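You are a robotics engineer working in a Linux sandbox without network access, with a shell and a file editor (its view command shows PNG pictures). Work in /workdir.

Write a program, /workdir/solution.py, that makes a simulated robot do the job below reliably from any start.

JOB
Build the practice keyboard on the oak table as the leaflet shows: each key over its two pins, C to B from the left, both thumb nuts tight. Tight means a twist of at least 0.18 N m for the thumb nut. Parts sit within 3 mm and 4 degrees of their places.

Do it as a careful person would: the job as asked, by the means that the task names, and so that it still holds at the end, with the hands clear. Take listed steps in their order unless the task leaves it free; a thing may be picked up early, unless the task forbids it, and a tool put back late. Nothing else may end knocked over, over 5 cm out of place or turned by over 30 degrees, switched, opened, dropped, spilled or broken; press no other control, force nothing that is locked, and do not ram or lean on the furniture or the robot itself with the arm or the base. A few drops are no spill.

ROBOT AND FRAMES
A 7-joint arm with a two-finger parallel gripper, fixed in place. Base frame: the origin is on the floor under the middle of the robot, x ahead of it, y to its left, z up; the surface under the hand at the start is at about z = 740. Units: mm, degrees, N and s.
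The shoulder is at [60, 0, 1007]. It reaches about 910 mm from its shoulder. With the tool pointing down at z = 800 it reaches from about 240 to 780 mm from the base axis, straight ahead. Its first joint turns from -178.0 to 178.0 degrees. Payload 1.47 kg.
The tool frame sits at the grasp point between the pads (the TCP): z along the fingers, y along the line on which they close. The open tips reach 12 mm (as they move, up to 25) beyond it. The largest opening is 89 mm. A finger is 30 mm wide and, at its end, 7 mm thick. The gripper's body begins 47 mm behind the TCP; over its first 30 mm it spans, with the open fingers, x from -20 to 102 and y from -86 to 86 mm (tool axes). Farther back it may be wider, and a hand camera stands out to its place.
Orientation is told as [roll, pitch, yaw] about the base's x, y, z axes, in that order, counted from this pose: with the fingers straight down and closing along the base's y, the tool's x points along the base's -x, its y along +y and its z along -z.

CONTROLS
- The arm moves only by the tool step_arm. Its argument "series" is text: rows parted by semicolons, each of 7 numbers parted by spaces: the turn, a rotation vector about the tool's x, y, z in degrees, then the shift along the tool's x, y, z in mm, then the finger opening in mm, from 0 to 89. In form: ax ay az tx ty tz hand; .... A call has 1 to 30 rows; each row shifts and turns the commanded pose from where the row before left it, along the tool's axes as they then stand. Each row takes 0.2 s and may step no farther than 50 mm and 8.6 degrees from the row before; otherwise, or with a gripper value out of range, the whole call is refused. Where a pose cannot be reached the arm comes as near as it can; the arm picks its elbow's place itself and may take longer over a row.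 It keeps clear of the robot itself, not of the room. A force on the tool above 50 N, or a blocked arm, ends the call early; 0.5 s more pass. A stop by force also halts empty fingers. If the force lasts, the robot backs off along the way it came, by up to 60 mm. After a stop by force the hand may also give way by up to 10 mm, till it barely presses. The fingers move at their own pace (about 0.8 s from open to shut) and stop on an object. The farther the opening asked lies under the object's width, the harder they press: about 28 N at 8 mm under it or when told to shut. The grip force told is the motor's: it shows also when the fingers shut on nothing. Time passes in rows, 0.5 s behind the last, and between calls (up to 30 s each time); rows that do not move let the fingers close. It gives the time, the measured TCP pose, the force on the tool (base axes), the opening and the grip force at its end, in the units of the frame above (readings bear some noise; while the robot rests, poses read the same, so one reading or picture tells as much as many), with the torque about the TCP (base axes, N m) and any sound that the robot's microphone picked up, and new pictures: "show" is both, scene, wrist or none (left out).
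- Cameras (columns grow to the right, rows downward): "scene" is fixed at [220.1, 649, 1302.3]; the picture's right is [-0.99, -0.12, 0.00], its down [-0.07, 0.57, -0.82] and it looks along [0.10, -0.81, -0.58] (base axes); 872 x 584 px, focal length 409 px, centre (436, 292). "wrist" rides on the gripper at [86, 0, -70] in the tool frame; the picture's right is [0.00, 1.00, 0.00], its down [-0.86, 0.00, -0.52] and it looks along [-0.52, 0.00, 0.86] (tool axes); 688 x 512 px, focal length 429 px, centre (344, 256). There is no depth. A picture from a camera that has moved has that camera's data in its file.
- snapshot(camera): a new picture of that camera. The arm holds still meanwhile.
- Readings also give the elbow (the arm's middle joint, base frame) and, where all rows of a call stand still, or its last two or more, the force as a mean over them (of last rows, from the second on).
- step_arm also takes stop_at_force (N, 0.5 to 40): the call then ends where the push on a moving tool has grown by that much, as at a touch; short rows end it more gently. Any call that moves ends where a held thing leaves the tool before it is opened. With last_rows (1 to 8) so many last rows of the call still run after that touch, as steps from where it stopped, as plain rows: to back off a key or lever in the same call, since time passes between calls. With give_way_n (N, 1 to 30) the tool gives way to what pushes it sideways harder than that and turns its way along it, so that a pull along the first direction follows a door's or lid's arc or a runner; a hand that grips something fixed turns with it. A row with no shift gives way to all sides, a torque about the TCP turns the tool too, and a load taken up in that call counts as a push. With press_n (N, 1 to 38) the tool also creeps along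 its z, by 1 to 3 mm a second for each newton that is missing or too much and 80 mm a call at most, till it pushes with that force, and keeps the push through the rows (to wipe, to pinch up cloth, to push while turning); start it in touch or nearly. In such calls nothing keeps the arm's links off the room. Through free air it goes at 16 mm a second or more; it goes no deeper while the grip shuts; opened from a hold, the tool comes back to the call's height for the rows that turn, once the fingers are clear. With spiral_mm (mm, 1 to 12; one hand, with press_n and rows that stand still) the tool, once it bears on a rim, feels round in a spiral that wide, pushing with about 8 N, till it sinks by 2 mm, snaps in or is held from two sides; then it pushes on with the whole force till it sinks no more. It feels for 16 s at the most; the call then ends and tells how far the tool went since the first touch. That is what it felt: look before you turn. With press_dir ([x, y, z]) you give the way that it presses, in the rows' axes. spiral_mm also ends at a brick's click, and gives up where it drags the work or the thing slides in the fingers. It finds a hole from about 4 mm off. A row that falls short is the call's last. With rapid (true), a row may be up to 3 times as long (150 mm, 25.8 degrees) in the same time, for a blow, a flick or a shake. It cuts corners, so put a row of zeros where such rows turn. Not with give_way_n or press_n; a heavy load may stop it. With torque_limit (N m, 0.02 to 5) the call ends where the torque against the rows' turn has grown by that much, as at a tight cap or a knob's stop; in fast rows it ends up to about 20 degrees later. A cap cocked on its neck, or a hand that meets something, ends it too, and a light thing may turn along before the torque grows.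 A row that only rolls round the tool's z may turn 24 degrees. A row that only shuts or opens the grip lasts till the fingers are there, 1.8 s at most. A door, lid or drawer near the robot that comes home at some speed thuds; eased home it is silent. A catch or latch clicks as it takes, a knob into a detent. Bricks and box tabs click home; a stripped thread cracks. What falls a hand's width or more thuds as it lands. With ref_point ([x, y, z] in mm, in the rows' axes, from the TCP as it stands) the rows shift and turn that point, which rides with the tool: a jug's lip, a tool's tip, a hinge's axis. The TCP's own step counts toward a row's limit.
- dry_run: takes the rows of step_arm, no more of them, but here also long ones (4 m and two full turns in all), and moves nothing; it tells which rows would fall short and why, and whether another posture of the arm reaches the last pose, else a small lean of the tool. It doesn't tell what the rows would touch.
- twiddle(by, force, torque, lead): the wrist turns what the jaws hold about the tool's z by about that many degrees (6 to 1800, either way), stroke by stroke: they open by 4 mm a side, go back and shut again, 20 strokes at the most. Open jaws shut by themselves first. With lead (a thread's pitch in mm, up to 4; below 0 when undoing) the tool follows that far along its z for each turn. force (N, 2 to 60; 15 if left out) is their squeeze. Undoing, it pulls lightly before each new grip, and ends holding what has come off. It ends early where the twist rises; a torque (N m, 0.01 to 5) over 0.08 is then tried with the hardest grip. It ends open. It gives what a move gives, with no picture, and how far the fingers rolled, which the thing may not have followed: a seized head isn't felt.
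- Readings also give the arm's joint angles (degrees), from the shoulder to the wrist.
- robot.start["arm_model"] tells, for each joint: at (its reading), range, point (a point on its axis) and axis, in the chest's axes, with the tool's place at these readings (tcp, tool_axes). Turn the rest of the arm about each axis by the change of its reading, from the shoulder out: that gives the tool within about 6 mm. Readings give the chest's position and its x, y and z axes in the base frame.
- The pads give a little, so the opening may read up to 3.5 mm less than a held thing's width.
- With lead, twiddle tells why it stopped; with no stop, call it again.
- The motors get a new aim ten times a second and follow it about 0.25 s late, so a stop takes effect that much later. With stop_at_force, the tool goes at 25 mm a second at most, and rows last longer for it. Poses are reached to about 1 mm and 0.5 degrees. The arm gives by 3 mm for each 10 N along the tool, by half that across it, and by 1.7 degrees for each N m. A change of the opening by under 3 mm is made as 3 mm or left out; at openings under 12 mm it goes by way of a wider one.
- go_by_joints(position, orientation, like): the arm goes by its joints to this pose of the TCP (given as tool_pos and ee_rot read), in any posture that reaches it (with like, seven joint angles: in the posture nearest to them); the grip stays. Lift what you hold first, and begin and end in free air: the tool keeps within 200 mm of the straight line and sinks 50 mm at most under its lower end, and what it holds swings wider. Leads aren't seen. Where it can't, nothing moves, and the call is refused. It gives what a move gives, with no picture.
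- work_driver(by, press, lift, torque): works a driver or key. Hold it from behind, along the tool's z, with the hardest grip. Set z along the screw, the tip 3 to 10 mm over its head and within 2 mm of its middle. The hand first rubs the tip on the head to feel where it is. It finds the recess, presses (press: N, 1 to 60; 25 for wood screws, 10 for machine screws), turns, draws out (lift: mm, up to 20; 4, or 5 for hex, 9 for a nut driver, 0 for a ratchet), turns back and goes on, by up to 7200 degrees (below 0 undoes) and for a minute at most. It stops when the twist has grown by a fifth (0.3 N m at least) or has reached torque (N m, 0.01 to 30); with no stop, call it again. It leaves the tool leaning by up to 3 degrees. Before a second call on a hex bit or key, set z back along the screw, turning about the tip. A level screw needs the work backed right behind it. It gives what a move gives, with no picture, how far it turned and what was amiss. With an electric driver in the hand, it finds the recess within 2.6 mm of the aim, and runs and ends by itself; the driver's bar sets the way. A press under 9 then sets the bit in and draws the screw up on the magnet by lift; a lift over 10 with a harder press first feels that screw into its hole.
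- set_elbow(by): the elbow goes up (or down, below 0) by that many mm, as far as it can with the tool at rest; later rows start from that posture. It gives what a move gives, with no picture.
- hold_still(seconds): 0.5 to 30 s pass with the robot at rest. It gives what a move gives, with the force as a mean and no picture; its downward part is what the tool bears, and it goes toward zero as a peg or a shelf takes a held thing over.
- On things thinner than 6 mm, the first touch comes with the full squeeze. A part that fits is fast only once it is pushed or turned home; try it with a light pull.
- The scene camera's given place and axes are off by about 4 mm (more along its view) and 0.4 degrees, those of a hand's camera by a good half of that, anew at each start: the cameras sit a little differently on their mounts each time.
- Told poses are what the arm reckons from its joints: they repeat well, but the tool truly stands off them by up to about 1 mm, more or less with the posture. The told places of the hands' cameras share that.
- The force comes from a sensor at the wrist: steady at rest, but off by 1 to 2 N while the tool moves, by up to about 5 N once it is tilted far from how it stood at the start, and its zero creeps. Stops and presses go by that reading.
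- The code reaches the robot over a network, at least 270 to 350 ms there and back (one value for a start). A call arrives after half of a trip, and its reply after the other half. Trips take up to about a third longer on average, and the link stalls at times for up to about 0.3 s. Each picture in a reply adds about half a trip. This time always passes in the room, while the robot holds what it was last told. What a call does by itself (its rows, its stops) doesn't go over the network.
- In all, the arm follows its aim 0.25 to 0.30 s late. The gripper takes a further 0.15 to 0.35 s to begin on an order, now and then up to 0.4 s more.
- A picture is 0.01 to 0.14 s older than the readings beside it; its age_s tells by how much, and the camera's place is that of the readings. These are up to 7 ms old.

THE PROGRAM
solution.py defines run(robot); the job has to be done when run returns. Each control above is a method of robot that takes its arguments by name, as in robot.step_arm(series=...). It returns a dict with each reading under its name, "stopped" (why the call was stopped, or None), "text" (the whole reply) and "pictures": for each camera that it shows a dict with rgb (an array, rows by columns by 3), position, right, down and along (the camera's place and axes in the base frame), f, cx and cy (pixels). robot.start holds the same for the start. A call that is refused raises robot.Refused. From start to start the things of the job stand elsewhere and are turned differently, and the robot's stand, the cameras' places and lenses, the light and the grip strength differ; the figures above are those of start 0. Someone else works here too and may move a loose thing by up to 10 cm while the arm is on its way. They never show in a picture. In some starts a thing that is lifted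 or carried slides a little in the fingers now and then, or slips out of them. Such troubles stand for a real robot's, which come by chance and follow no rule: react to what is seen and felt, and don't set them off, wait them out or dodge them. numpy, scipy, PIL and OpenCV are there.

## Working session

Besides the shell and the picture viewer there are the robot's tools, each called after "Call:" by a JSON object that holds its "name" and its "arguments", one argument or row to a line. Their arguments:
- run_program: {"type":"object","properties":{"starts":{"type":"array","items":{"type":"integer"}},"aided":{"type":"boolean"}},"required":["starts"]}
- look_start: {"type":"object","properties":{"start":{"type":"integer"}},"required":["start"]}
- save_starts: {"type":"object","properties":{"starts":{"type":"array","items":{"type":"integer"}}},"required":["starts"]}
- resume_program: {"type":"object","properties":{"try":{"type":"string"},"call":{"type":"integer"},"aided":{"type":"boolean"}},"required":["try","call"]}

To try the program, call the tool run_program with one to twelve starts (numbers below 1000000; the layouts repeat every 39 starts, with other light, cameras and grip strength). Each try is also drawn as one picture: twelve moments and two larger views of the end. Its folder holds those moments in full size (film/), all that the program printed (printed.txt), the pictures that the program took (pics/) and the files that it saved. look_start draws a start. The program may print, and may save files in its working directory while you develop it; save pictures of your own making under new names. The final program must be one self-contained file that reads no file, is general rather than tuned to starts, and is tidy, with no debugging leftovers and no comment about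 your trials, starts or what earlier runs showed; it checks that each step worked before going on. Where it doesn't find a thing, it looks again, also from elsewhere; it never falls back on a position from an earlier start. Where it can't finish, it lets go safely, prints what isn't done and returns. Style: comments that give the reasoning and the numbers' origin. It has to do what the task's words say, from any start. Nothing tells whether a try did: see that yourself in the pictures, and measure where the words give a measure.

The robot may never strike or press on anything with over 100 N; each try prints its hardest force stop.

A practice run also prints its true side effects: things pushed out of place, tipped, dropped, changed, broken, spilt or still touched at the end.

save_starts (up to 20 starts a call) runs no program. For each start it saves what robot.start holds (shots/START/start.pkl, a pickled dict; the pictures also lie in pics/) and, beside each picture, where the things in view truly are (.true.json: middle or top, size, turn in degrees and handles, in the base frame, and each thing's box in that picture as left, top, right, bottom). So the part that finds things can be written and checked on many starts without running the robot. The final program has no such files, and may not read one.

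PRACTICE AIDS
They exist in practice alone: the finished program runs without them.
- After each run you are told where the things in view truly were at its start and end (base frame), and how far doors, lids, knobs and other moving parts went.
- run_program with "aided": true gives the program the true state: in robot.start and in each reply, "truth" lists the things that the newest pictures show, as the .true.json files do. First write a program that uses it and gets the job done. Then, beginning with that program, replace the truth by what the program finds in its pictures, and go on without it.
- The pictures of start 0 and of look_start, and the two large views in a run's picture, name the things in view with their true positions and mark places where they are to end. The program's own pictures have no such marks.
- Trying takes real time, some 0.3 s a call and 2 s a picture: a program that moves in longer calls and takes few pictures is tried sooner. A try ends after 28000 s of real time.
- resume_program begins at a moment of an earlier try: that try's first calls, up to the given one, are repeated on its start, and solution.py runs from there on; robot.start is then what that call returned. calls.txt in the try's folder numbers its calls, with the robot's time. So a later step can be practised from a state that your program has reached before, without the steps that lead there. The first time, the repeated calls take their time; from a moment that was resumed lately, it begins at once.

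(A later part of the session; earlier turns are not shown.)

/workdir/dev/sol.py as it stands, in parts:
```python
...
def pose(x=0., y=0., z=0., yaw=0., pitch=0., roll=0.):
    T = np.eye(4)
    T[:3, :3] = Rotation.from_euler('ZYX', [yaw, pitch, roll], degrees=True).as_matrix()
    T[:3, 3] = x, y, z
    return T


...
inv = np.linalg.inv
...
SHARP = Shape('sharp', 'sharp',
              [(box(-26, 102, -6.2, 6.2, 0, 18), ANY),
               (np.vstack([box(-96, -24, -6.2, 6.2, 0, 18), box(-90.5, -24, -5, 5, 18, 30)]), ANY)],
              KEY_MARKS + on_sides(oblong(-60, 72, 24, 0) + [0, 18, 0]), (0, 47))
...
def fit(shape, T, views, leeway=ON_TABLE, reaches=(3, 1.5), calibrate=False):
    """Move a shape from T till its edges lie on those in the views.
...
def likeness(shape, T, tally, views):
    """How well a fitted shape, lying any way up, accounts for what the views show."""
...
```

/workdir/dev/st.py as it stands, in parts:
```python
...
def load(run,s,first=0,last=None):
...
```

```bash
cd /workdir/src; sed -n 301,620p f_job.py
```

```text
                options.append((strain - min(self.room(foot, part), 150), stand, poses))
        for _, stand, poses in sorted(options, key=lambda option: option[0]):
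            if self.room(np.array([apply(T, hand_points(45)) for T in poses]), part) > 15 and self.can_reach(*poses):
                return stand
        raise Trouble(f'there is no room to turn the {upright.name} over')

    def turn_over(self, part):
        """Right a fallen part.  The fingers cannot lay it on a side that they hold, so it is stood on end between."""
        upright, stand = part.shape.upright, self.standing_room(part)
        self.take(part, slanting_grasp(part.shape))
        self.lift()
        self.carry_to(stand @ inv(part.shape.turn))
        self.put_down(stand @ inv(part.shape.turn))
        grasp = slanting_grasp(upright)
        self.travel(stand @ grasp.tool @ pose(z=-CARRY), around=Part(POLE, pose(*apply(stand, upright.middle)[:2], TABLE)))
        self.close_on(Part(upright, stand), grasp)
        self.move(raised(self.arm.aim, CARRY))
        self.look_at(self.lay_aside().middle)

    def tip_over(self, nut):
        """Turn a fallen nut a quarter nearer to upright."""
        grasp, leave = next(pair for pair in tipping_grasps(nut.shape) if self.can_take(nut, pair[0]))
        self.take(nut, grasp)
        self.lift()
        self.held = Part(NUT, inv(leave))
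        self.look_at(self.lay_aside().middle)

    def plan_shift(self, part):
        """How to get a part to a spot where it is ready, or at least flat: a grasp, the spot, whether to drag it."""
        carry, places = None, self.free_spots(part) + ([] if part.flat else self.free_spots(part, False))
        for grasp in any_grasps(part.shape) if places else ():
            if not self.can_take(part, grasp):
                continue
            T, hand = part.pose @ grasp.tool, hand_points(grasp.opening)
            body = np.vstack([hand, apply(inv(grasp.tool), part_points(part.shape))])
            needed = min(5, self.room(apply(T, body), part) - 1)
            for place in places:
                end = place @ grasp.eased
                if self.room(apply(end, hand), part) < 3 or not self.can_reach(end, raised(end, CARRY)):
                    continue
                # Drawn over the table it cannot fall; but turned far, its end would sweep unknown ground.
                way = blend(raised(T, 4), raised(end, 4))
                if part.flat and abs(wrap(yaw_of(place) - yaw_of(part.pose))) < 45 and self.can_reach(*way[::4]) \
                        and self.room(np.array([apply(step, body) for step in way]), part) > needed:
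                    return grasp, place, True
                carry = carry or (grasp, place, False)
            if carry:
                break
        return carry

    def shift(self, part):
        """Move a part that is not ready to a better spot."""
        plan = self.plan_shift(part)
        if plan is None:
            raise Trouble(f'the {part.shape.name} cannot be reached')
        grasp, place, drag = plan
        self.take(part, grasp)
        self.held.pose = inv(grasp.eased)
        if drag:
            self.move(raised(self.arm.aim, 4))
            if not self.feel(raised(place @ grasp.eased, 4), 10, 8):
                raise Trouble(f'the {part.shape.name} met something on its way')
        else:
            self.lift()
            self.carry_to(place)
        self.put_down(place)
        self.loose.append(Part(part.shape, place))
        self.look_at(self.loose[-1].middle)

    def at_hand(self, shape):
        """The nearest part of this shape that can be taken upright, with the grasp; or None."""
        for part in sorted(self.loose, key=lambda part: radius(part.middle)):
            grasp = part.shape is shape and part.flat and self.upright_grasp(part)
            if grasp:
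                return part, grasp
        return None

    def distance(self, shape):
        """Zero for a part that lies ready; else how far out the nearest of its shape is."""
        if self.at_hand(shape):
            return 0
        return min((radius(part.middle) for part in self.loose if part.shape is shape), default=np.inf)

    def fetch(self, shape):
        """End with a part of this shape upright in the fingers.  What has fallen on other things goes first."""
        for _ in range(8):
            stray = [part for part in self.loose if not part.flat and self.plan_shift(part)]
            parts = [part for part in self.loose if part.shape.upright is shape]
            choice = self.at_hand(shape)
            if choice and not stray:
                self.take(*choice)
                return self.lift()
            if not stray + parts:
                break
            part = stray[0] if stray else min(parts, key=lambda part: (part.shape.quarters > 0, radius(part.middle)))
            if not self.ready(part):
                self.shift(part)
            elif part.shape.upright is NUT:
                self.tip_over(part)
            else:
                self.turn_over(part)
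        raise Trouble(f'no {shape.name} lies ready')

    # ---- setting it in

    def measure(self):
        """Learn how the part sits in the fingers now."""
        view, shape, best = self.look(), self.held.shape, (0, None)
        for slide in (0, -6, 6, -12, 12):
            T, tally = fit(shape, view.tool @ self.held.pose @ pose(slide), [view], IN_HAND, (16, 8, 4, 2))
            best = max(best, (min(agreement(tally), agreement(tally[len(shape.solids):])), T), key=lambda b: b[0])
            if best[0] > .6:
                break
        if best[0] < .4:
            raise Trouble(f'the {shape.name} cannot be made out in the fingers')
        self.held.pose = inv(view.tool) @ best[1]

    def measuring_pose(self, goal):
        """High over goal, and askew, so that no edge on the frame can be taken for one of the held part."""
        return raised(goal, TABLE + CARRY - goal[2, 3]) @ inv(self.held.pose) @ pose(yaw=12)

    def come_over(self, goal):
        """Bring the held part to just over the pins.  Returns how far their tops are above goal."""
        height = self.frame[2, 3] + HOLDS[self.held.shape.kind].pins - goal[2, 3]
        if self.arm.aim[2, 3] < self.measuring_pose(goal)[2, 3] - 5:
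            self.move(raised(self.arm.aim, self.measuring_pose(goal)[2, 3] - self.arm.aim[2, 3]), 8)
        self.move(self.measuring_pose(goal))
        self.measure()
        self.move(raised(goal, height + 14) @ inv(self.held.pose))
        for gap in (7, 2.5):   # each step corrects the one before
            self.move(raised(goal, height + gap) @ inv(self.held.pose), 2)
        return height

    def lower(self, T, height, above):
        """Lower the held part from over its pins till the tool is that far above T.  False if it stays on them."""
        arm = self.arm
        if self.feel(raised(T, max(height - 4, above)), 1, 3) and self.feel(raised(T, above), 2, 3.5):
            return True
        # A stud can stop a part twice: at its tip and at the end of its thread.  Keys would tip in the fingers.
        for _ in range(3 if self.held.shape.kind in ('block', 'rail', 'nut') else 0):
            if arm.at[2, 3] < T[2, 3] + above + 1.5:
                break
            arm.spiral()
        return arm.at[2, 3] < T[2, 3] + above + 1.5

    def touch(self, top):
        """Press the shut fingers on what is under them.  Returns how far above this height they are stopped."""
        arm = self.arm
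        T = raised(arm.aim, top + tip_length(0) - arm.aim[2, 3])
        self.move(raised(T, 30))
        arm.grip(0)
        self.move(raised(T, 20))
        self.feel(raised(T, -6), 2, 6)
        stand = arm.at[2, 3] - T[2, 3]
        self.move(raised(T, 30))
        return stand

    def seated(self, shape, goal):
        """Check a part that has just been left: a key by sight, the others by a push on their top."""
        if shape.kind in ('block', 'rail'):
            return abs(self.touch(goal[2, 3] + shape.height)) < 3
        self.move(raised(self.arm.aim, 25))
        self.move(raised(self.arm.aim, 35), opening=89)
        return sits(shape, goal, self.look())

    def set_in(self, goal):
        """Lower the held part over its pins as far as the fingers have room, and let it slide home."""
        arm, shape = self.arm, self.held.shape
        hold = HOLDS[shape.kind]
        for nudge in NUDGES:
            height = self.come_over(nudge @ goal)
            T = nudge @ goal @ inv(self.held.pose)
            x, _, z = apply(inv(self.frame) @ T, hand_points(arm.width)).T
            # Where the part has slid, the fingers may come down over a row of pins.
            over_pins = np.minimum(abs(x), abs(x - 47)) < 5
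            above = max((np.where(over_pins, max(PIN_TOP, hold.lowest), hold.lowest) + 1.5 - z).max(), .5)
            if not self.lower(T, height, above):
                continue
            T = raised(arm.aim, T[2, 3] + above - arm.aim[2, 3])
            arm.through([T] * 3, hold.opening - 2)
            self.held = None
            if self.seated(shape, goal):
                return
            # If it has stuck on the way down, the fingers can take it again where they left it.
            arm.grip(hold.opening - 2)
            self.move(raised(T, 25))
            self.feel(T, 2, 3)
            arm.grip(0)
            if arm.width < shape.width - 4:
                if shape.kind in ('white', 'sharp'):   # it lies lower than the fingertips, so it is down after all
                    return
                raise Trouble(f'the {shape.name} does not sit right and cannot be taken again')
            self.held = Part(shape, inv(T) @ raised(goal, 5))
            self.move(raised(T, 25), 5)
        raise Trouble(f'the {shape.name} does not go over its pins')

    def start_nut(self, goal):
        """Set the held nut on its stud, whose tip enters it by 5 mm before the thread bites."""
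        for nudge in NUDGES:
            height = self.come_over(nudge @ goal)
            if self.lower(nudge @ goal @ inv(self.held.pose), height, height - 4):
                self.feel(raised(self.arm.aim, -5), 1, 4)
                self.arm.grip(HOLDS['nut'].opening)
                nut, self.held = self.arm.at @ self.held.pose, None
                return nut
        raise Trouble('the thumb nut does not go on its stud')

    def screw(self, nut, way, torque, lowest):
        """One run of strokes on a nut, from over its axis.  Returns whether the twist rose to that torque."""
        arm = self.arm
        z = max(arm.aim[2, 3], lowest + HOLDS['nut'].tips + tip_length(NUT.width))
        self.move(hand_pose(*nut[:2, 3], z, yaw_of(arm.aim)))
        return 'torque asked' in (arm.order('twiddle', by=1800 * way, force=15, torque=torque, lead=PITCH * way) or '')

    def tighten(self, nut, seat):
        """Screw a nut down; its six turns take three runs.  A weak grip is asked for less at the end."""
        for torque in [TWIST] * 6 + [LEAST_TWIST] * 2:
            tight = self.screw(nut, 1, torque, seat)
            if self.arm.width < NUT.width:
                raise Trouble('the thumb nut is no longer on its stud')
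            if tight:
                break
        stand = self.touch(seat + NUT.height)
        if stand > 2.5:
            self.unscrew(nut, seat + stand)
            raise Trouble('the thumb nut has jammed on its way down')
        if not tight:
            print('A thumb nut is down, but the fingers slip before it is tight.')

    def unscrew(self, nut, height):
        """End with the nut in the fingers."""
        arm, tool = self.arm, hand_pose(0, 0, HOLDS['nut'].tips + tip_length(NUT.width), 0)
        arm.grip(HOLDS['nut'].opening)
        self.feel(raised(arm.aim, height + tool[2, 3] - arm.aim[2, 3]), 3, 5)
        for _ in range(6):
            self.screw(nut, -1, 3 * TWIST, height)
            if arm.width < NUT.width + 2:
                arm.grip(0)
                self.held = Part(NUT, inv(tool))
                break

    def install(self, place):
        goal = self.frame @ place.pose
        if self.held:
            self.let_go()
        self.fetch(place.shape)
        if place.shape is NUT:   # any turn will do, so the wrist takes the middle of its range
            goal = goal @ pose(yaw=-arc_of(goal @ inv(self.held.pose))[3])
        self.travel(self.measuring_pose(goal))
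        if place.shape is NUT:
            self.tighten(self.start_nut(goal), goal[2, 3])
        else:
            self.set_in(goal)
        self.built.append(Part(place.shape, goal))
        self.rise()

    def rise(self):
        """Draw the hand back along its fingers till it is clear of everything on the table."""
        self.arm.line(self.arm.aim @ pose(z=min(self.arm.aim[2, 3] - TABLE - CARRY - 30, 0)), 15)

    # ---- when something has gone wrong

    def let_go(self):
        """Draw the hand back.  What it still holds is laid on the table."""
        arm = self.arm
        if arm.width < 5:
            self.held = None
        if not self.held:
            arm.grip(min(arm.width + 8, 89))
        self.rise()
        if self.held:
            self.lay_aside()

    def recover(self, shape, attempt):
        """Look again: first where the hand was, then all round, and each time from elsewhere."""
        here = self.arm.at[:2, 3]
        self.let_go()
        self.look_at(here)
        if self.missing()[shape] or attempt > 1:
            self.update(self.look_round(attempt))

    def build(self):
        for step in self.todo:
            failures = Counter()
            while step:
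                # What is out of easy reach or has failed twice waits for the rest of its step, which makes room.
                place = min(step, key=lambda place: (failures[place.name] // 2, self.distance(place.shape)))
                try:
                    self.install(place)
                    step.remove(place)
                except Trouble:
                    failures[place.name] += 1
                    if failures[place.name] == 6:
                        raise
                    for _ in range(3):
                        with suppress(Trouble):
                            self.recover(place.shape, failures[place.name])
                            break

    def withdraw(self):
        """End with empty fingers, well clear.  A part for which there is no spot is set down where the hand is."""
        with suppress(Trouble):
            self.let_go()
        with suppress(Trouble):
            if self.held:
                self.feel(raised(self.arm.aim, TABLE - self.arm.aim[2, 3]), 3, 3)
                self.arm.grip(self.arm.width + 8)
                self.rise()
            self.move(raised(self.arm.aim, 80))


def run(robot):
    job = Job(robot)
    try:
        job.survey()
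        job.build()
        print('The keyboard is built.')
    except Trouble as trouble:
        print(f'Stopped: {trouble}.  Not fitted:', ', '.join(place.name for step in job.todo for place in step))
    job.withdraw()
```

```bash
cd /workdir/dev; cat mk.py trace.py res.py st.py jb.py x9.py ed.py; ls; ls /workdir /workdir/tries 2>/dev/null | head -80
```

```text
import sys,glob
src=''.join(open(f).read() for f in sorted(glob.glob('/workdir/src/[a-z]_*.py')))
open('/workdir/dev/sol.py','w').write(src)
for t in sys.argv[1:]: src+='\n\n'+open('/workdir/dev/'+t).read()
open('/workdir/solution.py','w').write(src)
import sys as _sys, pickle as _pickle, time as _time
_log=open('trace.txt','w',buffering=1);_views=[];_J=[]
def _p(*a): print(*a,file=_log)
def _who():
    f=_sys._getframe(2);n=[]
    while f:
        if f.f_code.co_name[0] not in '_<' and 'solution' in f.f_code.co_filename and f.f_code.co_name not in('run','through','note','order','line','arrive','swing'): n.append(f.f_code.co_name)
        f=f.f_back
    return '<'.join(n[:3])
def _rel(T):
    F=_J[0].frame if _J and _J[0].frame is not None else np.eye(4)
    T=inv(F)@T;return '(%.2f %.2f %.2f | %.2f %.2f %.2f)'%(*T[:3,3],*Rotation.from_matrix(T[:3,:3] if T[2,2]>-.5 else T[:3,:3]*[1,-1,-1]).as_euler('ZYX',degrees=True))
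class _Robot:
    def __init__(s,r): s.r=r;s.start=r.start;s.Refused=r.Refused;s.n=globals().get('_N0',0)
    def __getattr__(s,k):
        def call(**kw):
            s.n+=1
            try: o=getattr(s.r,k)(**kw)
            except s.Refused as e: _p('#%d'%s.n,k,_who(),'REFUSED',e);raise
            if 'tool_pos' in o:
                T=pose(*o['tool_pos'],*o['ee_rot'][::-1]);T[:3,:3]=T[:3,:3]@LEVEL
                extra=[l for l in o['text'].split('\n') if l.split(':')[0] not in('t','tool_pos','ee_rot','wrist_force','moment','width','grasp_force','joint angles','elbow','chest position','chest axes','mean force') and 'joints allow' not in l]
                extra=[l[:110] for l in extra]
                _p('#%d t%.0f'%(s.n,o['t']),k if k!='step_arm' else '',_who(),_rel(T),'F',*o['wrist_force'],'M',*o['moment'],'w',o['width'],o['grasp_force'],'q',*[int(x) for x in o['joint angles']],*extra)
            else: _p('#%d'%s.n,k,_who(),'view',len(_views))
            return o
        return call
_look=Job.look
def _look2(self):
    v=_look(self);v.fits=[];v.index=len(_views);_views.append((v.told,self.arm.width,_sys._getframe(1).f_code.co_name,v.fits));return v
Job.look=_look2
_fit=fit
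def fit(shape,T,views,*a,**k):
    R,t=_fit(shape,T,views,*a,**k);w=_who()
    if 'find_' not in w and 'update' not in w:
        _p('   fit',shape.name,w,_rel(R),'moved',(inv(T)@R)[:3,3].round(2),turn_of(inv(T)@R).round(2),t.astype(int).tolist())
        for v in views: getattr(v,'fits',[]).append((shape.name,R))
    if k.get('calibrate'): c=views[0].camera.correction;_p('   mount',c[:3,3].round(2),turn_of(c).round(3))
    return R,t
_ti=Trouble.__init__
def _ti2(s,*a): _p('   !! TROUBLE',*a,_who());_ti(s,*a)
Trouble.__init__=_ti2
_ji=Job.__init__
def _ji2(s,r): _J.append(s);_ji(s,r)
Job.__init__=_ji2
_fp=find_parts
def find_parts(views,*a,**k):
    P=_fp(views,*a,**k);_p('   parts',len(P),*['%s(%.0f,%.0f,%.0f)%.2f'%(p.shape.name[:3],*p.middle[:2],yaw_of(p.pose),p.score) for p in P]);return P
_ff=find_fallen
def find_fallen(views,wanted,*a):
    P=_ff(views,wanted,*a);_p('   fallen',[x.name for x in wanted],'views',[v.index for v in views],*['%s q%d %s %.2f %s'%(p.shape.name,p.shape.quarters,_rel(p.pose),p.score,'flat' if p.flat else 'RAISED') for p in P]);return P
_states={}
def _state(j):
    P=lambda p:(p.shape.name,p.pose.tolist(),p.shape.quarters)
    return dict(cam={k:v.tolist() for k,v in j.camera.__dict__.items()},frame=j.frame.tolist(),leaflet=j.leaflet.tolist(),loose=[P(p) for p in j.loose],spots=[T.tolist() for T in j.spots],held=P(j.held) if j.held else None,todo=[[p.name for p in st] for st in j.todo],opening=j.arm.opening,aim=j.arm.aim.tolist())
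_in=Job.install
def _in2(s,place,*a):
    _p('==',place.name,'at call',s.robot.n);_states[s.robot.n]=_state(s);return _in(s,place,*a)
Job.install=_in2
def _save():
    _pickle.dump(_states,open('jobs.pkl','wb'))
    j=_J[0];_pickle.dump(dict(views=_views,cam=j.camera.__dict__,frame=j.frame,leaflet=j.leaflet,loose=[(p.shape.name,p.pose) for p in j.loose]),open('state.pkl','wb'))
    import resource;_p('cpu %.0f'%_time.process_time(),'mem',resource.getrusage(0).ru_maxrss//1024)
_run=run
def run(robot):
    try: _run(_Robot(robot))
    finally: _save()
def _mark(s,label=''):
    _p('==',label,'at call',s.robot.n);_states[s.robot.n]=_state(s)
_ft=find_tumbled
def find_tumbled(views,*a):
    P=_ft(views,*a);_p('   tumbled','views',[v.index for v in views],*['%s %.2f'%(_rel(p.pose),p.score) for p in P]);return P
# usage: res.py RUN START CALL [tails]  -> solution.py that resumes from the job state saved at that call
import sys,pickle,subprocess,numpy as np
run,s,call=map(int,sys.argv[1:4])
S=pickle.load(open(f'/workdir/runs/{run:03d}_start{s}/jobs.pkl','rb'))[call]
st=pickle.load(open(f'/workdir/shots/{s%39}/start.pkl','rb'))
A={k:st[k] for k in('arm_model','chest axes','chest position')}
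open('/workdir/dev/_res.py','w').write(f'''
_N0={call};_S={S!r};_A={A!r}
def _resume_init(s,robot):
    robot.start={{**robot.start,**_A}}
    SH={{x.name:x for x in [*WHITE_KEYS.values(),SHARP,BLOCK,RAIL,NUT]}}
    P=lambda p:Part(rolled(SH[p[0]],p[2] if p[2:] else 0),np.array(p[1]))
    real=Camera.__init__;Camera.__init__=lambda c,*a:c.__dict__.update({{'gain':np.ones(3,np.float32),**{{k:np.array(v,np.float32 if k=='gain' else float) for k,v in _S['cam'].items()}}}})
    robot.start['pictures']={{'wrist':None}};_real_init(s,robot)
    s.frame,s.leaflet=np.array(_S['frame']),np.array(_S['leaflet']);s.loose=[P(p) for p in _S['loose']]
    s.spots=[np.array(T) for T in _S['spots']];s.held=_S['held'] and P(_S['held'])
    s.todo=[[p for p in st if p.name in sum(_S['todo'],[])] for st in STEPS];s.arm.opening=_S['opening']
    s.built=[Part(p.shape,s.frame@p.pose) for p in sum(STEPS,[]) if p.name not in sum(_S['todo'],[])]
_real_init=Job.__init__;Job.__init__=_resume_init;Job.survey=lambda s:None
''')
subprocess.run(['python','/workdir/dev/mk.py','_res.py',*sys.argv[4:],'trace.py'])
import pickle,glob,numpy as np,cv2
from data import *
from montage import montage
SH={s.name:s for s in [*WHITE_KEYS.values(),SHARP,BLOCK,RAIL,NUT,FRAME]}
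def load(run,s,first=0,last=None):
    d=f'/workdir/runs/{run:03d}_start{s}';S=pickle.load(open(d+'/state.pkl','rb'))
    cam=Camera.__new__(Camera);cam.gain=np.ones(3,np.float32);cam.__dict__.update(S['cam'])
    P=sorted(glob.glob(d+'/pics/*wrist.png'),key=lambda f:int(f.split('/')[-1].split('_')[0]));P=[pic(f) for f in P[len(P)-len(S['views']):][first:last]]
    V=[]
    for p,(told,op,label,fits) in zip(P,S['views'][first:last]):
        v=View(p,op,cam);v.label=label;v.fits=fits;V.append(v)
    return S,V
from st import *
def job_at(run,s,call=None):
    J=pickle.load(open(f'/workdir/runs/{run:03d}_start{s}/jobs.pkl','rb'))
    S=J[call if call is not None else min(J)]
    st=pickle.load(open(f'/workdir/shots/{s%39}/start.pkl','rb'))
    class R: start=st
    j=Job(R);P=lambda p:Part(rolled(SH[p[0]],p[2] if p[2:] else 0),np.array(p[1]))
    j.frame,j.leaflet=np.array(S['frame']),np.array(S['leaflet']);j.loose=[P(p) for p in S['loose']];j.spots=[np.array(T) for T in S['spots']]
    j.camera.__dict__.update({k:np.array(v) for k,v in S['cam'].items()})
    j.todo=[[p for p in st if p.name in sum(S['todo'],[])] for st in STEPS];j.built=[Part(p.shape,j.frame@p.pose) for p in sum(STEPS,[]) if p.name not in sum(S['todo'],[])]
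    return j
def calls(run,s): return sorted(pickle.load(open(f'/workdir/runs/{run:03d}_start{s}/jobs.pkl','rb')))
import random as _random, sys as _s2
_D={'n':0,'rng':None}
_tr=Job.travel
def _tr2(s,goal,opening=None,around=None):
    if _D['rng'] is None: _D['rng']=_random.Random(int(s.robot.start['pictures']['wrist']['rgb'].sum()) if s.robot.start['pictures']['wrist'] else 1)
    R=_D['rng']
    if s.held and _s2._getframe(1).f_code.co_name=='install' and R.random()<(.45 if s.held.shape is NUT else .22):
        a,b=arc_of(s.arm.aim),arc_of(goal)
        n=int(max(np.linalg.norm((goal-s.arm.aim)[:3,3])/40,np.linalg.norm(turn_of(inv(goal)@s.arm.aim))/7))+2
        way=stages(list(np.linspace(a,b,n+1)));k=R.randint(1,max(1,int(n*.85)));rows=[]
        for i,T in enumerate(way[:k+3][:30]):
            step,s.arm.aim=inv(s.arm.aim)@T,T
            rows.append(' '.join('%.3f'%x for x in(*turn_of(step),*step[:3,3],0 if i<k-1 else s.arm.width+10)))
        _p('   DROP %d/%d'%(k,n));s.arm.order('step_arm',series='; '.join(rows));s.arm.opening=s.arm.width;s.held=None
        raise Trouble('injected')
    return _tr(s,goal,opening,around)
Job.travel=_tr2
def sub(f,a,b):
    f='/workdir/src/'+f;s=open(f).read();assert s.count(a)==1,(f,s.count(a),a);open(f,'w').write(s.replace(a,b))
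def between(f,a,b,new):
    """replace from the start of a up to the start of b (None: end of file)"""
    f='/workdir/src/'+f;s=open(f).read();assert s.count(a)==1,(f,s.count(a),a);i=s.index(a);j=s.index(b,i+1) if b else len(s);open(f,'w').write(s[:i]+new+s[j:])
_res.py
ba.py
ba_frame.py
ba_key.py
ba_pins.py
col.py
cr.py
cstat.py
data.py
dtest.py
e1.py
e2.py
e3.py
e4.py
e5.py
e6.py
e7.py
e8.py
e9.py
ed.py
f1.py
far.py
far2.py
frameP.pkl
frames.pkl
frames.py
geo.py
ins.py
jb.py
lib0.py
m2.py
mk.py
montage.py
nut2.py
nutg.py
nutt.py
ortho.py
plan39.py
plot.py
raw.py
res.py
seat.py
sm.py
sm.sh
sol.py
st.py
stats.py
t1.py
tr.sh
trace.py
v1.py
x1.py
x2.py
x3.py
x4.py
x5.py
x6.py
x7.py
x8.py
x9.py
/workdir:
dev
pics
runs
shots
solution.py
src
src_roll_backup
start0
view
```

```bash
cd /workdir/runs; ls | tail -20; grep -n "DROP\|TROUBLE\|fallen\|==\|tumbled" 041_start34/trace.txt | cut -c1-230 | tail -40
```

```text
037_start28
037_start29
037_start33
037_start35
038_start29
038_start35
038_start50
038_start52
038_start54
038_start65
038_start72
038_start84
039_start84
040_start29
041_start28
041_start31
041_start32
041_start34
041_start37
041_start38
602:== G sharp at call 497
603:   !! TROUBLE the sharp cannot be reached shift<fetch<install
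615:   fallen ['sharp'] views [112, 113, 114, 115] sharp q1 (-199.91 -205.26 0.70 | -80.50 0.00 0.00) 0.98 flat sharp q2 (-21.40 -120.85 -1.53 | -1.48 5.44 -0.03) 0.65 flat
616:== G sharp at call 507
684:== A sharp at call 569
689:   !! TROUBLE the sharp is not where it was take<shift<fetch
694:   !! TROUBLE it found no way there; nothing moved travel<overlook<look_at
704:   !! TROUBLE it found no way there; nothing moved travel<overlook<look_at
708:   fallen ['sharp'] views [125, 126, 127, 128] sharp q2 (-11.08 -125.91 -1.38 | -178.40 5.44 0.06) 0.71 flat
709:== A sharp at call 587
710:   !! TROUBLE the sharp cannot be reached shift<fetch<install
714:   !! TROUBLE it found no way there; nothing moved travel<overlook<look_at
718:   !! TROUBLE it found no way there; nothing moved travel<overlook<look_at
725:   !! TROUBLE it found no way there; nothing moved travel<overlook<look_at
744:   !! TROUBLE it found no way there; nothing moved travel<overlook<look_round
748:   !! TROUBLE it found no way there; nothing moved travel<overlook<look_round
753:   fallen ['key rail'] views [133, 134, 135, 136, 137, 138, 139, 140, 141] key rail q0 (-189.80 -1.61 0.70 | 90.47 -0.00 -0.00) 1.11 flat
754:== A sharp at call 622
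755:   !! TROUBLE the sharp cannot be reached shift<fetch<install
759:   !! TROUBLE it found no way there; nothing moved travel<overlook<look_at
765:   !! TROUBLE it found no way there; nothing moved travel<overlook<look_at
771:   !! TROUBLE it found no way there; nothing moved travel<overlook<look_at
777:   !! TROUBLE it found no way there; nothing moved travel<overlook<look_at
798:   !! TROUBLE it found no way there; nothing moved travel<overlook<look_round
802:   !! TROUBLE it found no way there; nothing moved travel<overlook<look_round
806:== A sharp at call 664
807:   !! TROUBLE the sharp cannot be reached shift<fetch<install
811:   !! TROUBLE it found no way there; nothing moved travel<overlook<look_at
818:   !! TROUBLE it found no way there; nothing moved travel<overlook<look_at
822:   !! TROUBLE it found no way there; nothing moved travel<overlook<look_at
846:   fallen ['sharp'] views [159, 160, 161, 162, 163, 164, 165, 166, 167]
847:== A sharp at call 697
848:   !! TROUBLE no sharp lies ready fetch<install<build
858:   !! TROUBLE it found no way there; nothing moved travel<overlook<look_at
862:   fallen ['sharp'] views [168, 169, 170, 171] sharp q3 (-19.63 -124.86 4.58 | 0.40 1.52 17.89) 0.71 RAISED
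878:   !! TROUBLE it found no way there; nothing moved travel<overlook<look_round
882:   !! TROUBLE it found no way there; nothing moved travel<overlook<look_round
887:   fallen ['sharp', 'key rail'] views [172, 173, 174, 175, 176, 177, 178, 179, 180] key rail q0 (-189.93 -1.48 0.70 | 90.47 -0.00 -0.00) 1.10 flat
888:== A sharp at call 729
889:   !! TROUBLE no sharp lies ready fetch<install<build
```

```bash
cd /workdir/runs; grep -n "DROP\|TROUBLE\|fallen\|==\|tumbled" 041_start31/trace.txt | cut -c1-230 | tail -30; ls 041_start31
```

```text
959:   tumbled views [148, 149, 150, 151]
973:   !! TROUBLE it found no way there; nothing moved travel<overlook<look_round
977:   !! TROUBLE it found no way there; nothing moved travel<overlook<look_round
981:   !! TROUBLE it found no way there; nothing moved travel<overlook<look_round
986:   tumbled views [152, 153, 154, 155, 156, 157, 158, 159, 160]
987:== left thumb nut at call 828
1021:== right thumb nut at call 859
1022:   !! TROUBLE no thumb nut lies ready fetch<install<build
1035:   tumbled views [163, 164, 165, 166]
1051:   !! TROUBLE it found no way there; nothing moved travel<overlook<look_round
1055:   !! TROUBLE it found no way there; nothing moved travel<overlook<look_round
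1060:   tumbled views [167, 168, 169, 170, 171, 172, 173, 174, 175]
1061:== right thumb nut at call 891
1062:   !! TROUBLE no thumb nut lies ready fetch<install<build
1066:   !! TROUBLE it found no way there; nothing moved travel<overlook<look_at
1074:   !! TROUBLE it found no way there; nothing moved travel<overlook<look_at
1078:   !! TROUBLE it found no way there; nothing moved travel<overlook<look_at
1083:   tumbled views [176, 177, 178, 179]
1103:   tumbled views [180, 181, 182, 183, 184, 185, 186, 187, 188]
1104:== right thumb nut at call 925
1105:   !! TROUBLE no thumb nut lies ready fetch<install<build
1109:   !! TROUBLE it found no way there; nothing moved travel<overlook<look_at
1117:   !! TROUBLE it found no way there; nothing moved travel<overlook<look_at
1121:   tumbled views [189, 190, 191, 192]
1135:   !! TROUBLE it found no way there; nothing moved travel<overlook<look_round
1139:   !! TROUBLE it found no way there; nothing moved travel<overlook<look_round
1143:   !! TROUBLE it found no way there; nothing moved travel<overlook<look_round
1148:   tumbled views [193, 194, 195, 196, 197, 198, 199, 200, 201]
1149:== right thumb nut at call 959
1150:   !! TROUBLE no thumb nut lies ready fetch<install<build
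calls.txt
film
film.png
jobs.pkl
pics
printed.txt
solution.py
state.pkl
trace.txt
```

```bash
cd /workdir/dev; python mk.py trace.py; cat montage.py; cat > /tmp/a.py <<'E'
from st import *
S,V=load(41,34,125,129)
ims=[v.image.astype(np.uint8) for v in V]
im=np.vstack([np.hstack(ims[:2]),np.hstack(ims[2:])])
cv2.imwrite('/workdir/view/a34.png',im[...,::-1])
S,V=load(41,31,176,180)
ims=[v.image.astype(np.uint8) for v in V]
im=np.vstack([np.hstack(ims[:2]),np.hstack(ims[2:])])
cv2.imwrite('/workdir/view/a31.png',im[...,::-1])
E
PYTHONPATH=. python /tmp/a.py
```

```text
import sys, cv2, numpy as np
def montage(files, cols, out, scale=1.0, labels=None):
    ims=[cv2.imread(f) if isinstance(f,str) else f for f in files]
    ims=[cv2.resize(i,None,fx=scale,fy=scale,interpolation=cv2.INTER_AREA if scale<1 else cv2.INTER_CUBIC) for i in ims]
    h=max(i.shape[0] for i in ims); w=max(i.shape[1] for i in ims)
    rows=(len(ims)+cols-1)//cols
    M=np.zeros((rows*h,cols*w,3),np.uint8)
    for k,i in enumerate(ims):
        r,c=divmod(k,cols); M[r*h:r*h+i.shape[0],c*w:c*w+i.shape[1]]=i
        if labels: cv2.putText(M,str(labels[k]),(c*w+4,r*h+20),0,0.7,(0,255,255),2)
    cv2.imwrite(out,M)
import pickle
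def load(run,n):
    import glob
    d=glob.glob(f'/workdir/runs/{run:03d}_*')[0]
    return pickle.load(open(f'{d}/{n}.pkl','rb'))
def bgr(p): return np.ascontiguousarray(p['rgb'][...,::-1])Traceback (most recent call last):
  File "/tmp/a.py", line 1, in <module>
    from st import *
  File "/workdir/dev/st.py", line 1, in <module>
    import pickle,glob,numpy as np,cv2
ModuleNotFoundError: No module named 'cv2'
```

View /workdir/view/a34.png

```text
The path /workdir/view/a34.png does not exist. Please provide a valid path.
```

```bash
cd /workdir/dev; echo $PYTHONPATH; PYTHONPATH=.:$PYTHONPATH python /tmp/a.py; ls -la /workdir/view/a34.png
```

```text
-rw-r--r-- 1 agent agent 2083386 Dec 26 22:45 /workdir/view/a34.png
```

View /workdir/view/a34.png

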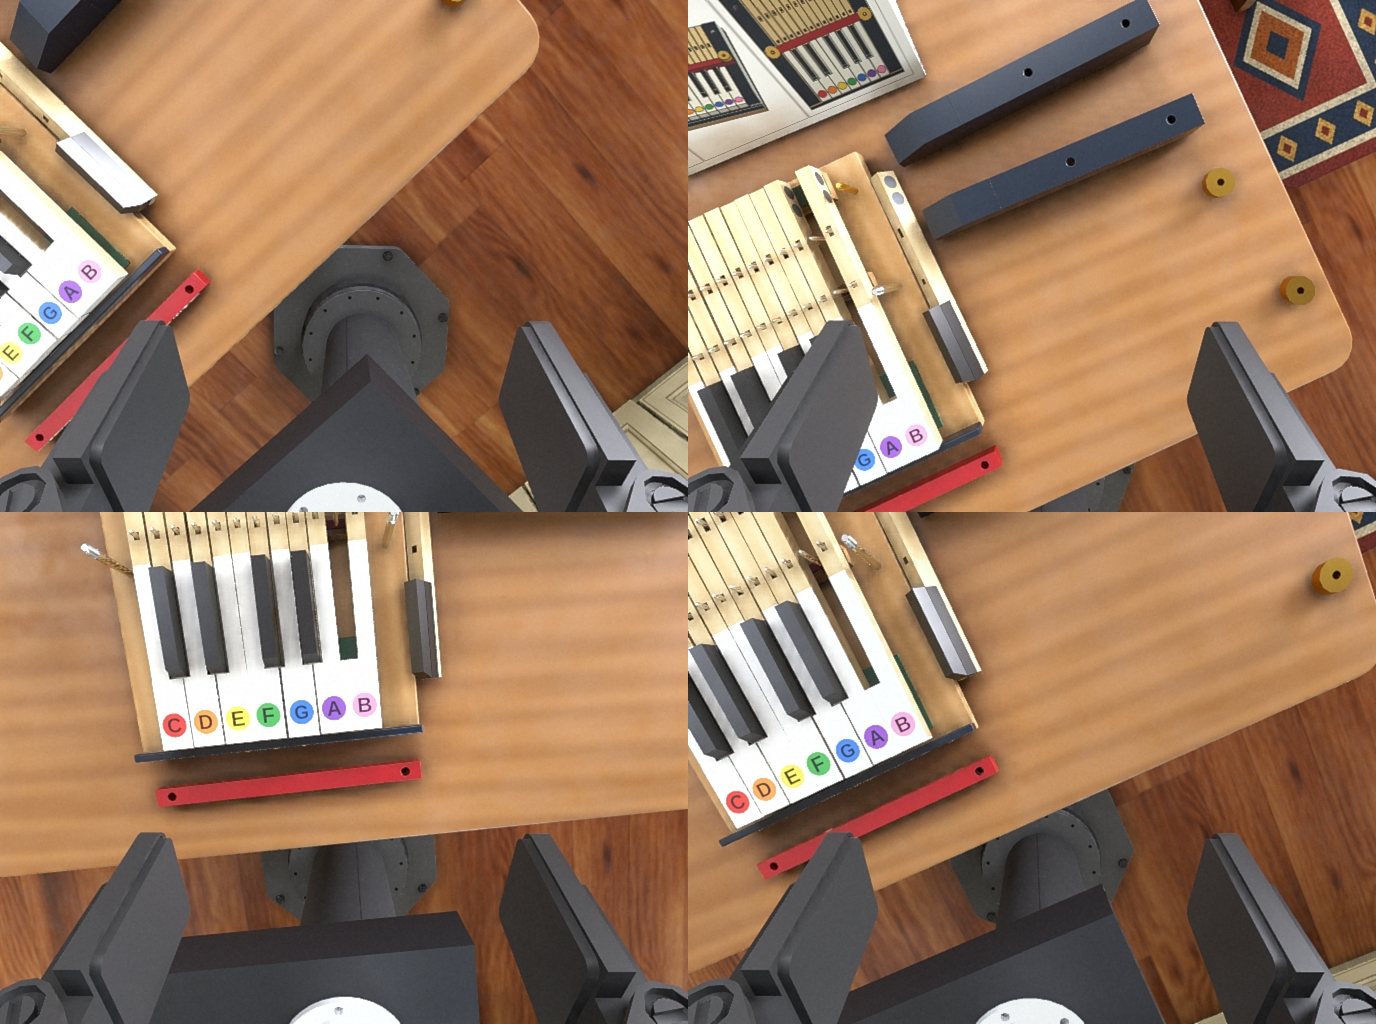

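```bash
cd /workdir/dev; export PYTHONPATH=.:$PYTHONPATH; cat > /tmp/a.py <<'E'
from st import *
import time
for a,b in((112,116),(125,129),(168,172),(172,181),(159,168)):
  S,V=load(41,34,a,b);F=S['frame']
  def rel(T):
    T=inv(F)@T;return '(%.1f %.1f %.1f | %.1f %.1f %.1f)'%(*T[:3,3],*Rotation.from_matrix(T[:3,:3]).as_euler('ZYX',degrees=True))
  print(a)
  for roll in(0,-20,20):
    for x in (-20,-10):
      T=F@pose(x,-121,0,0)@pose(z=24,roll=roll)@pose(z=-24)
      R,t=fit(SHARP,T,V,[10,5,8,5,4,3],(6,3,1.5))
      print('  ',roll,rel(R),'%.2f'%likeness(SHARP,R,t,V),t.astype(int).tolist())
E
python /tmp/a.py
```

```text
112
   0 (-19.3 -122.1 0.5 | 1.6 -1.4 -5.3) 0.53 [[175, 82], [139, 67], [32, 18], [32, 23]]
   0 (-14.6 -122.1 4.0 | 1.7 -7.9 -3.7) 0.41 [[167, 91], [144, 73], [32, 6], [32, 7]]
   -20 (-19.6 -128.7 3.3 | 0.4 -0.3 -33.2) 1.10 [[172, 156], [135, 119], [32, 32], [32, 32]]
   -20 (-13.4 -128.7 2.5 | 0.5 -0.7 -32.4) 0.71 [[167, 140], [138, 102], [32, 8], [32, 10]]
   20 (-19.4 -115.7 -0.2 | -0.1 -0.6 11.2) 0.58 [[177, 54], [143, 77], [32, 32], [32, 28]]
   20 (-12.9 -118.3 -7.4 | 1.3 -5.3 11.5) 0.43 [[167, 78], [143, 91], [32, 5], [32, 8]]
125
   0 (-19.6 -122.1 0.5 | 2.0 1.7 -4.0) 0.65 [[118, 66], [138, 88], [32, 19], [12, 8]]
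   0 (-15.9 -122.2 0.1 | 1.9 2.4 -3.9) 0.53 [[112, 67], [138, 85], [32, 9], [12, 4]]
   -20 (-18.9 -128.1 5.0 | 1.3 -0.4 -14.7) 0.67 [[117, 72], [143, 118], [32, 9], [12, 6]]
   -20 (-13.8 -128.4 6.9 | 0.3 -4.3 -14.4) 0.53 [[109, 61], [144, 99], [32, 7], [12, 4]]
   20 (-19.8 -115.0 0.3 | 0.5 2.4 14.3) 0.60 [[112, 54], [130, 57], [32, 30], [12, 8]]
   20 (-13.9 -115.0 0.1 | 0.6 3.0 14.3) 0.31 [[106, 52], [130, 48], [32, 3], [12, 6]]
168
   0 (-19.1 -127.4 3.3 | 1.5 1.1 -14.1) 0.66 [[102, 60], [99, 83], [16, 4], [23, 10]]
   0 (-18.2 -127.4 3.3 | 1.7 1.5 -14.3) 0.65 [[102, 62], [99, 87], [16, 3], [22, 7]]
   -20 (-19.1 -127.7 3.6 | 1.5 0.9 -14.8) 0.70 [[102, 63], [100, 83], [16, 4], [23, 13]]
   -20 (-13.6 -128.0 4.9 | 0.3 -2.0 -14.2) 0.52 [[102, 54], [95, 66], [16, 2], [22, 9]]
   20 (-17.8 -113.3 -2.9 | -0.4 0.6 13.5) 0.62 [[97, 58], [86, 46], [16, 10], [24, 15]]
   20 (-12.9 -113.2 -2.3 | 0.2 2.3 15.0) 0.41 [[97, 57], [80, 39], [16, 0], [22, 6]]
172
   0 (-18.7 -126.1 -0.9 | 1.1 -1.9 -19.4) 0.60 [[172, 84], [163, 84], [40, 25], [34, 30]]
   0 (-13.1 -126.4 0.1 | 0.5 -3.7 -14.3) 0.37 [[160, 75], [167, 83], [40, 6], [30, 10]]
   -20 (-19.2 -129.4 2.9 | 0.6 -0.5 -34.4) 1.02 [[167, 133], [164, 143], [40, 40], [36, 34]]
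   -20 (-12.4 -128.7 2.3 | 0.5 -0.5 -31.2) 0.61 [[159, 132], [163, 119], [40, 1], [30, 4]]
   20 (-19.8 -113.4 0.7 | -0.2 1.5 16.3) 0.56 [[180, 78], [158, 77], [40, 30], [36, 27]]
   20 (-14.1 -112.8 -0.6 | -0.6 1.0 16.5) 0.29 [[169, 62], [157, 74], [40, 5], [33, 8]]
159
   0 (-19.5 -127.4 2.1 | -0.1 -0.6 -27.4) 0.93 [[137, 109], [39, 26], [24, 23], [32, 28]]
   0 (-14.6 -127.2 2.9 | -0.3 0.5 -25.7) 0.56 [[139, 89], [39, 23], [24, 6], [32, 12]]
   -20 (-19.5 -127.7 2.1 | -0.0 -0.6 -28.5) 0.96 [[137, 112], [40, 23], [24, 23], [32, 32]]
   -20 (-9.6 -127.4 2.9 | -0.2 0.4 -26.5) 0.51 [[139, 100], [39, 16], [24, 3], [32, 5]]
   20 (-20.2 -112.4 0.8 | 0.8 1.7 25.0) 0.46 [[137, 49], [39, 20], [24, 16], [32, 21]]
   20 (-15.6 -113.2 2.8 | 0.3 3.2 24.7) 0.25 [[138, 49], [41, 18], [24, 6], [32, 4]]
```

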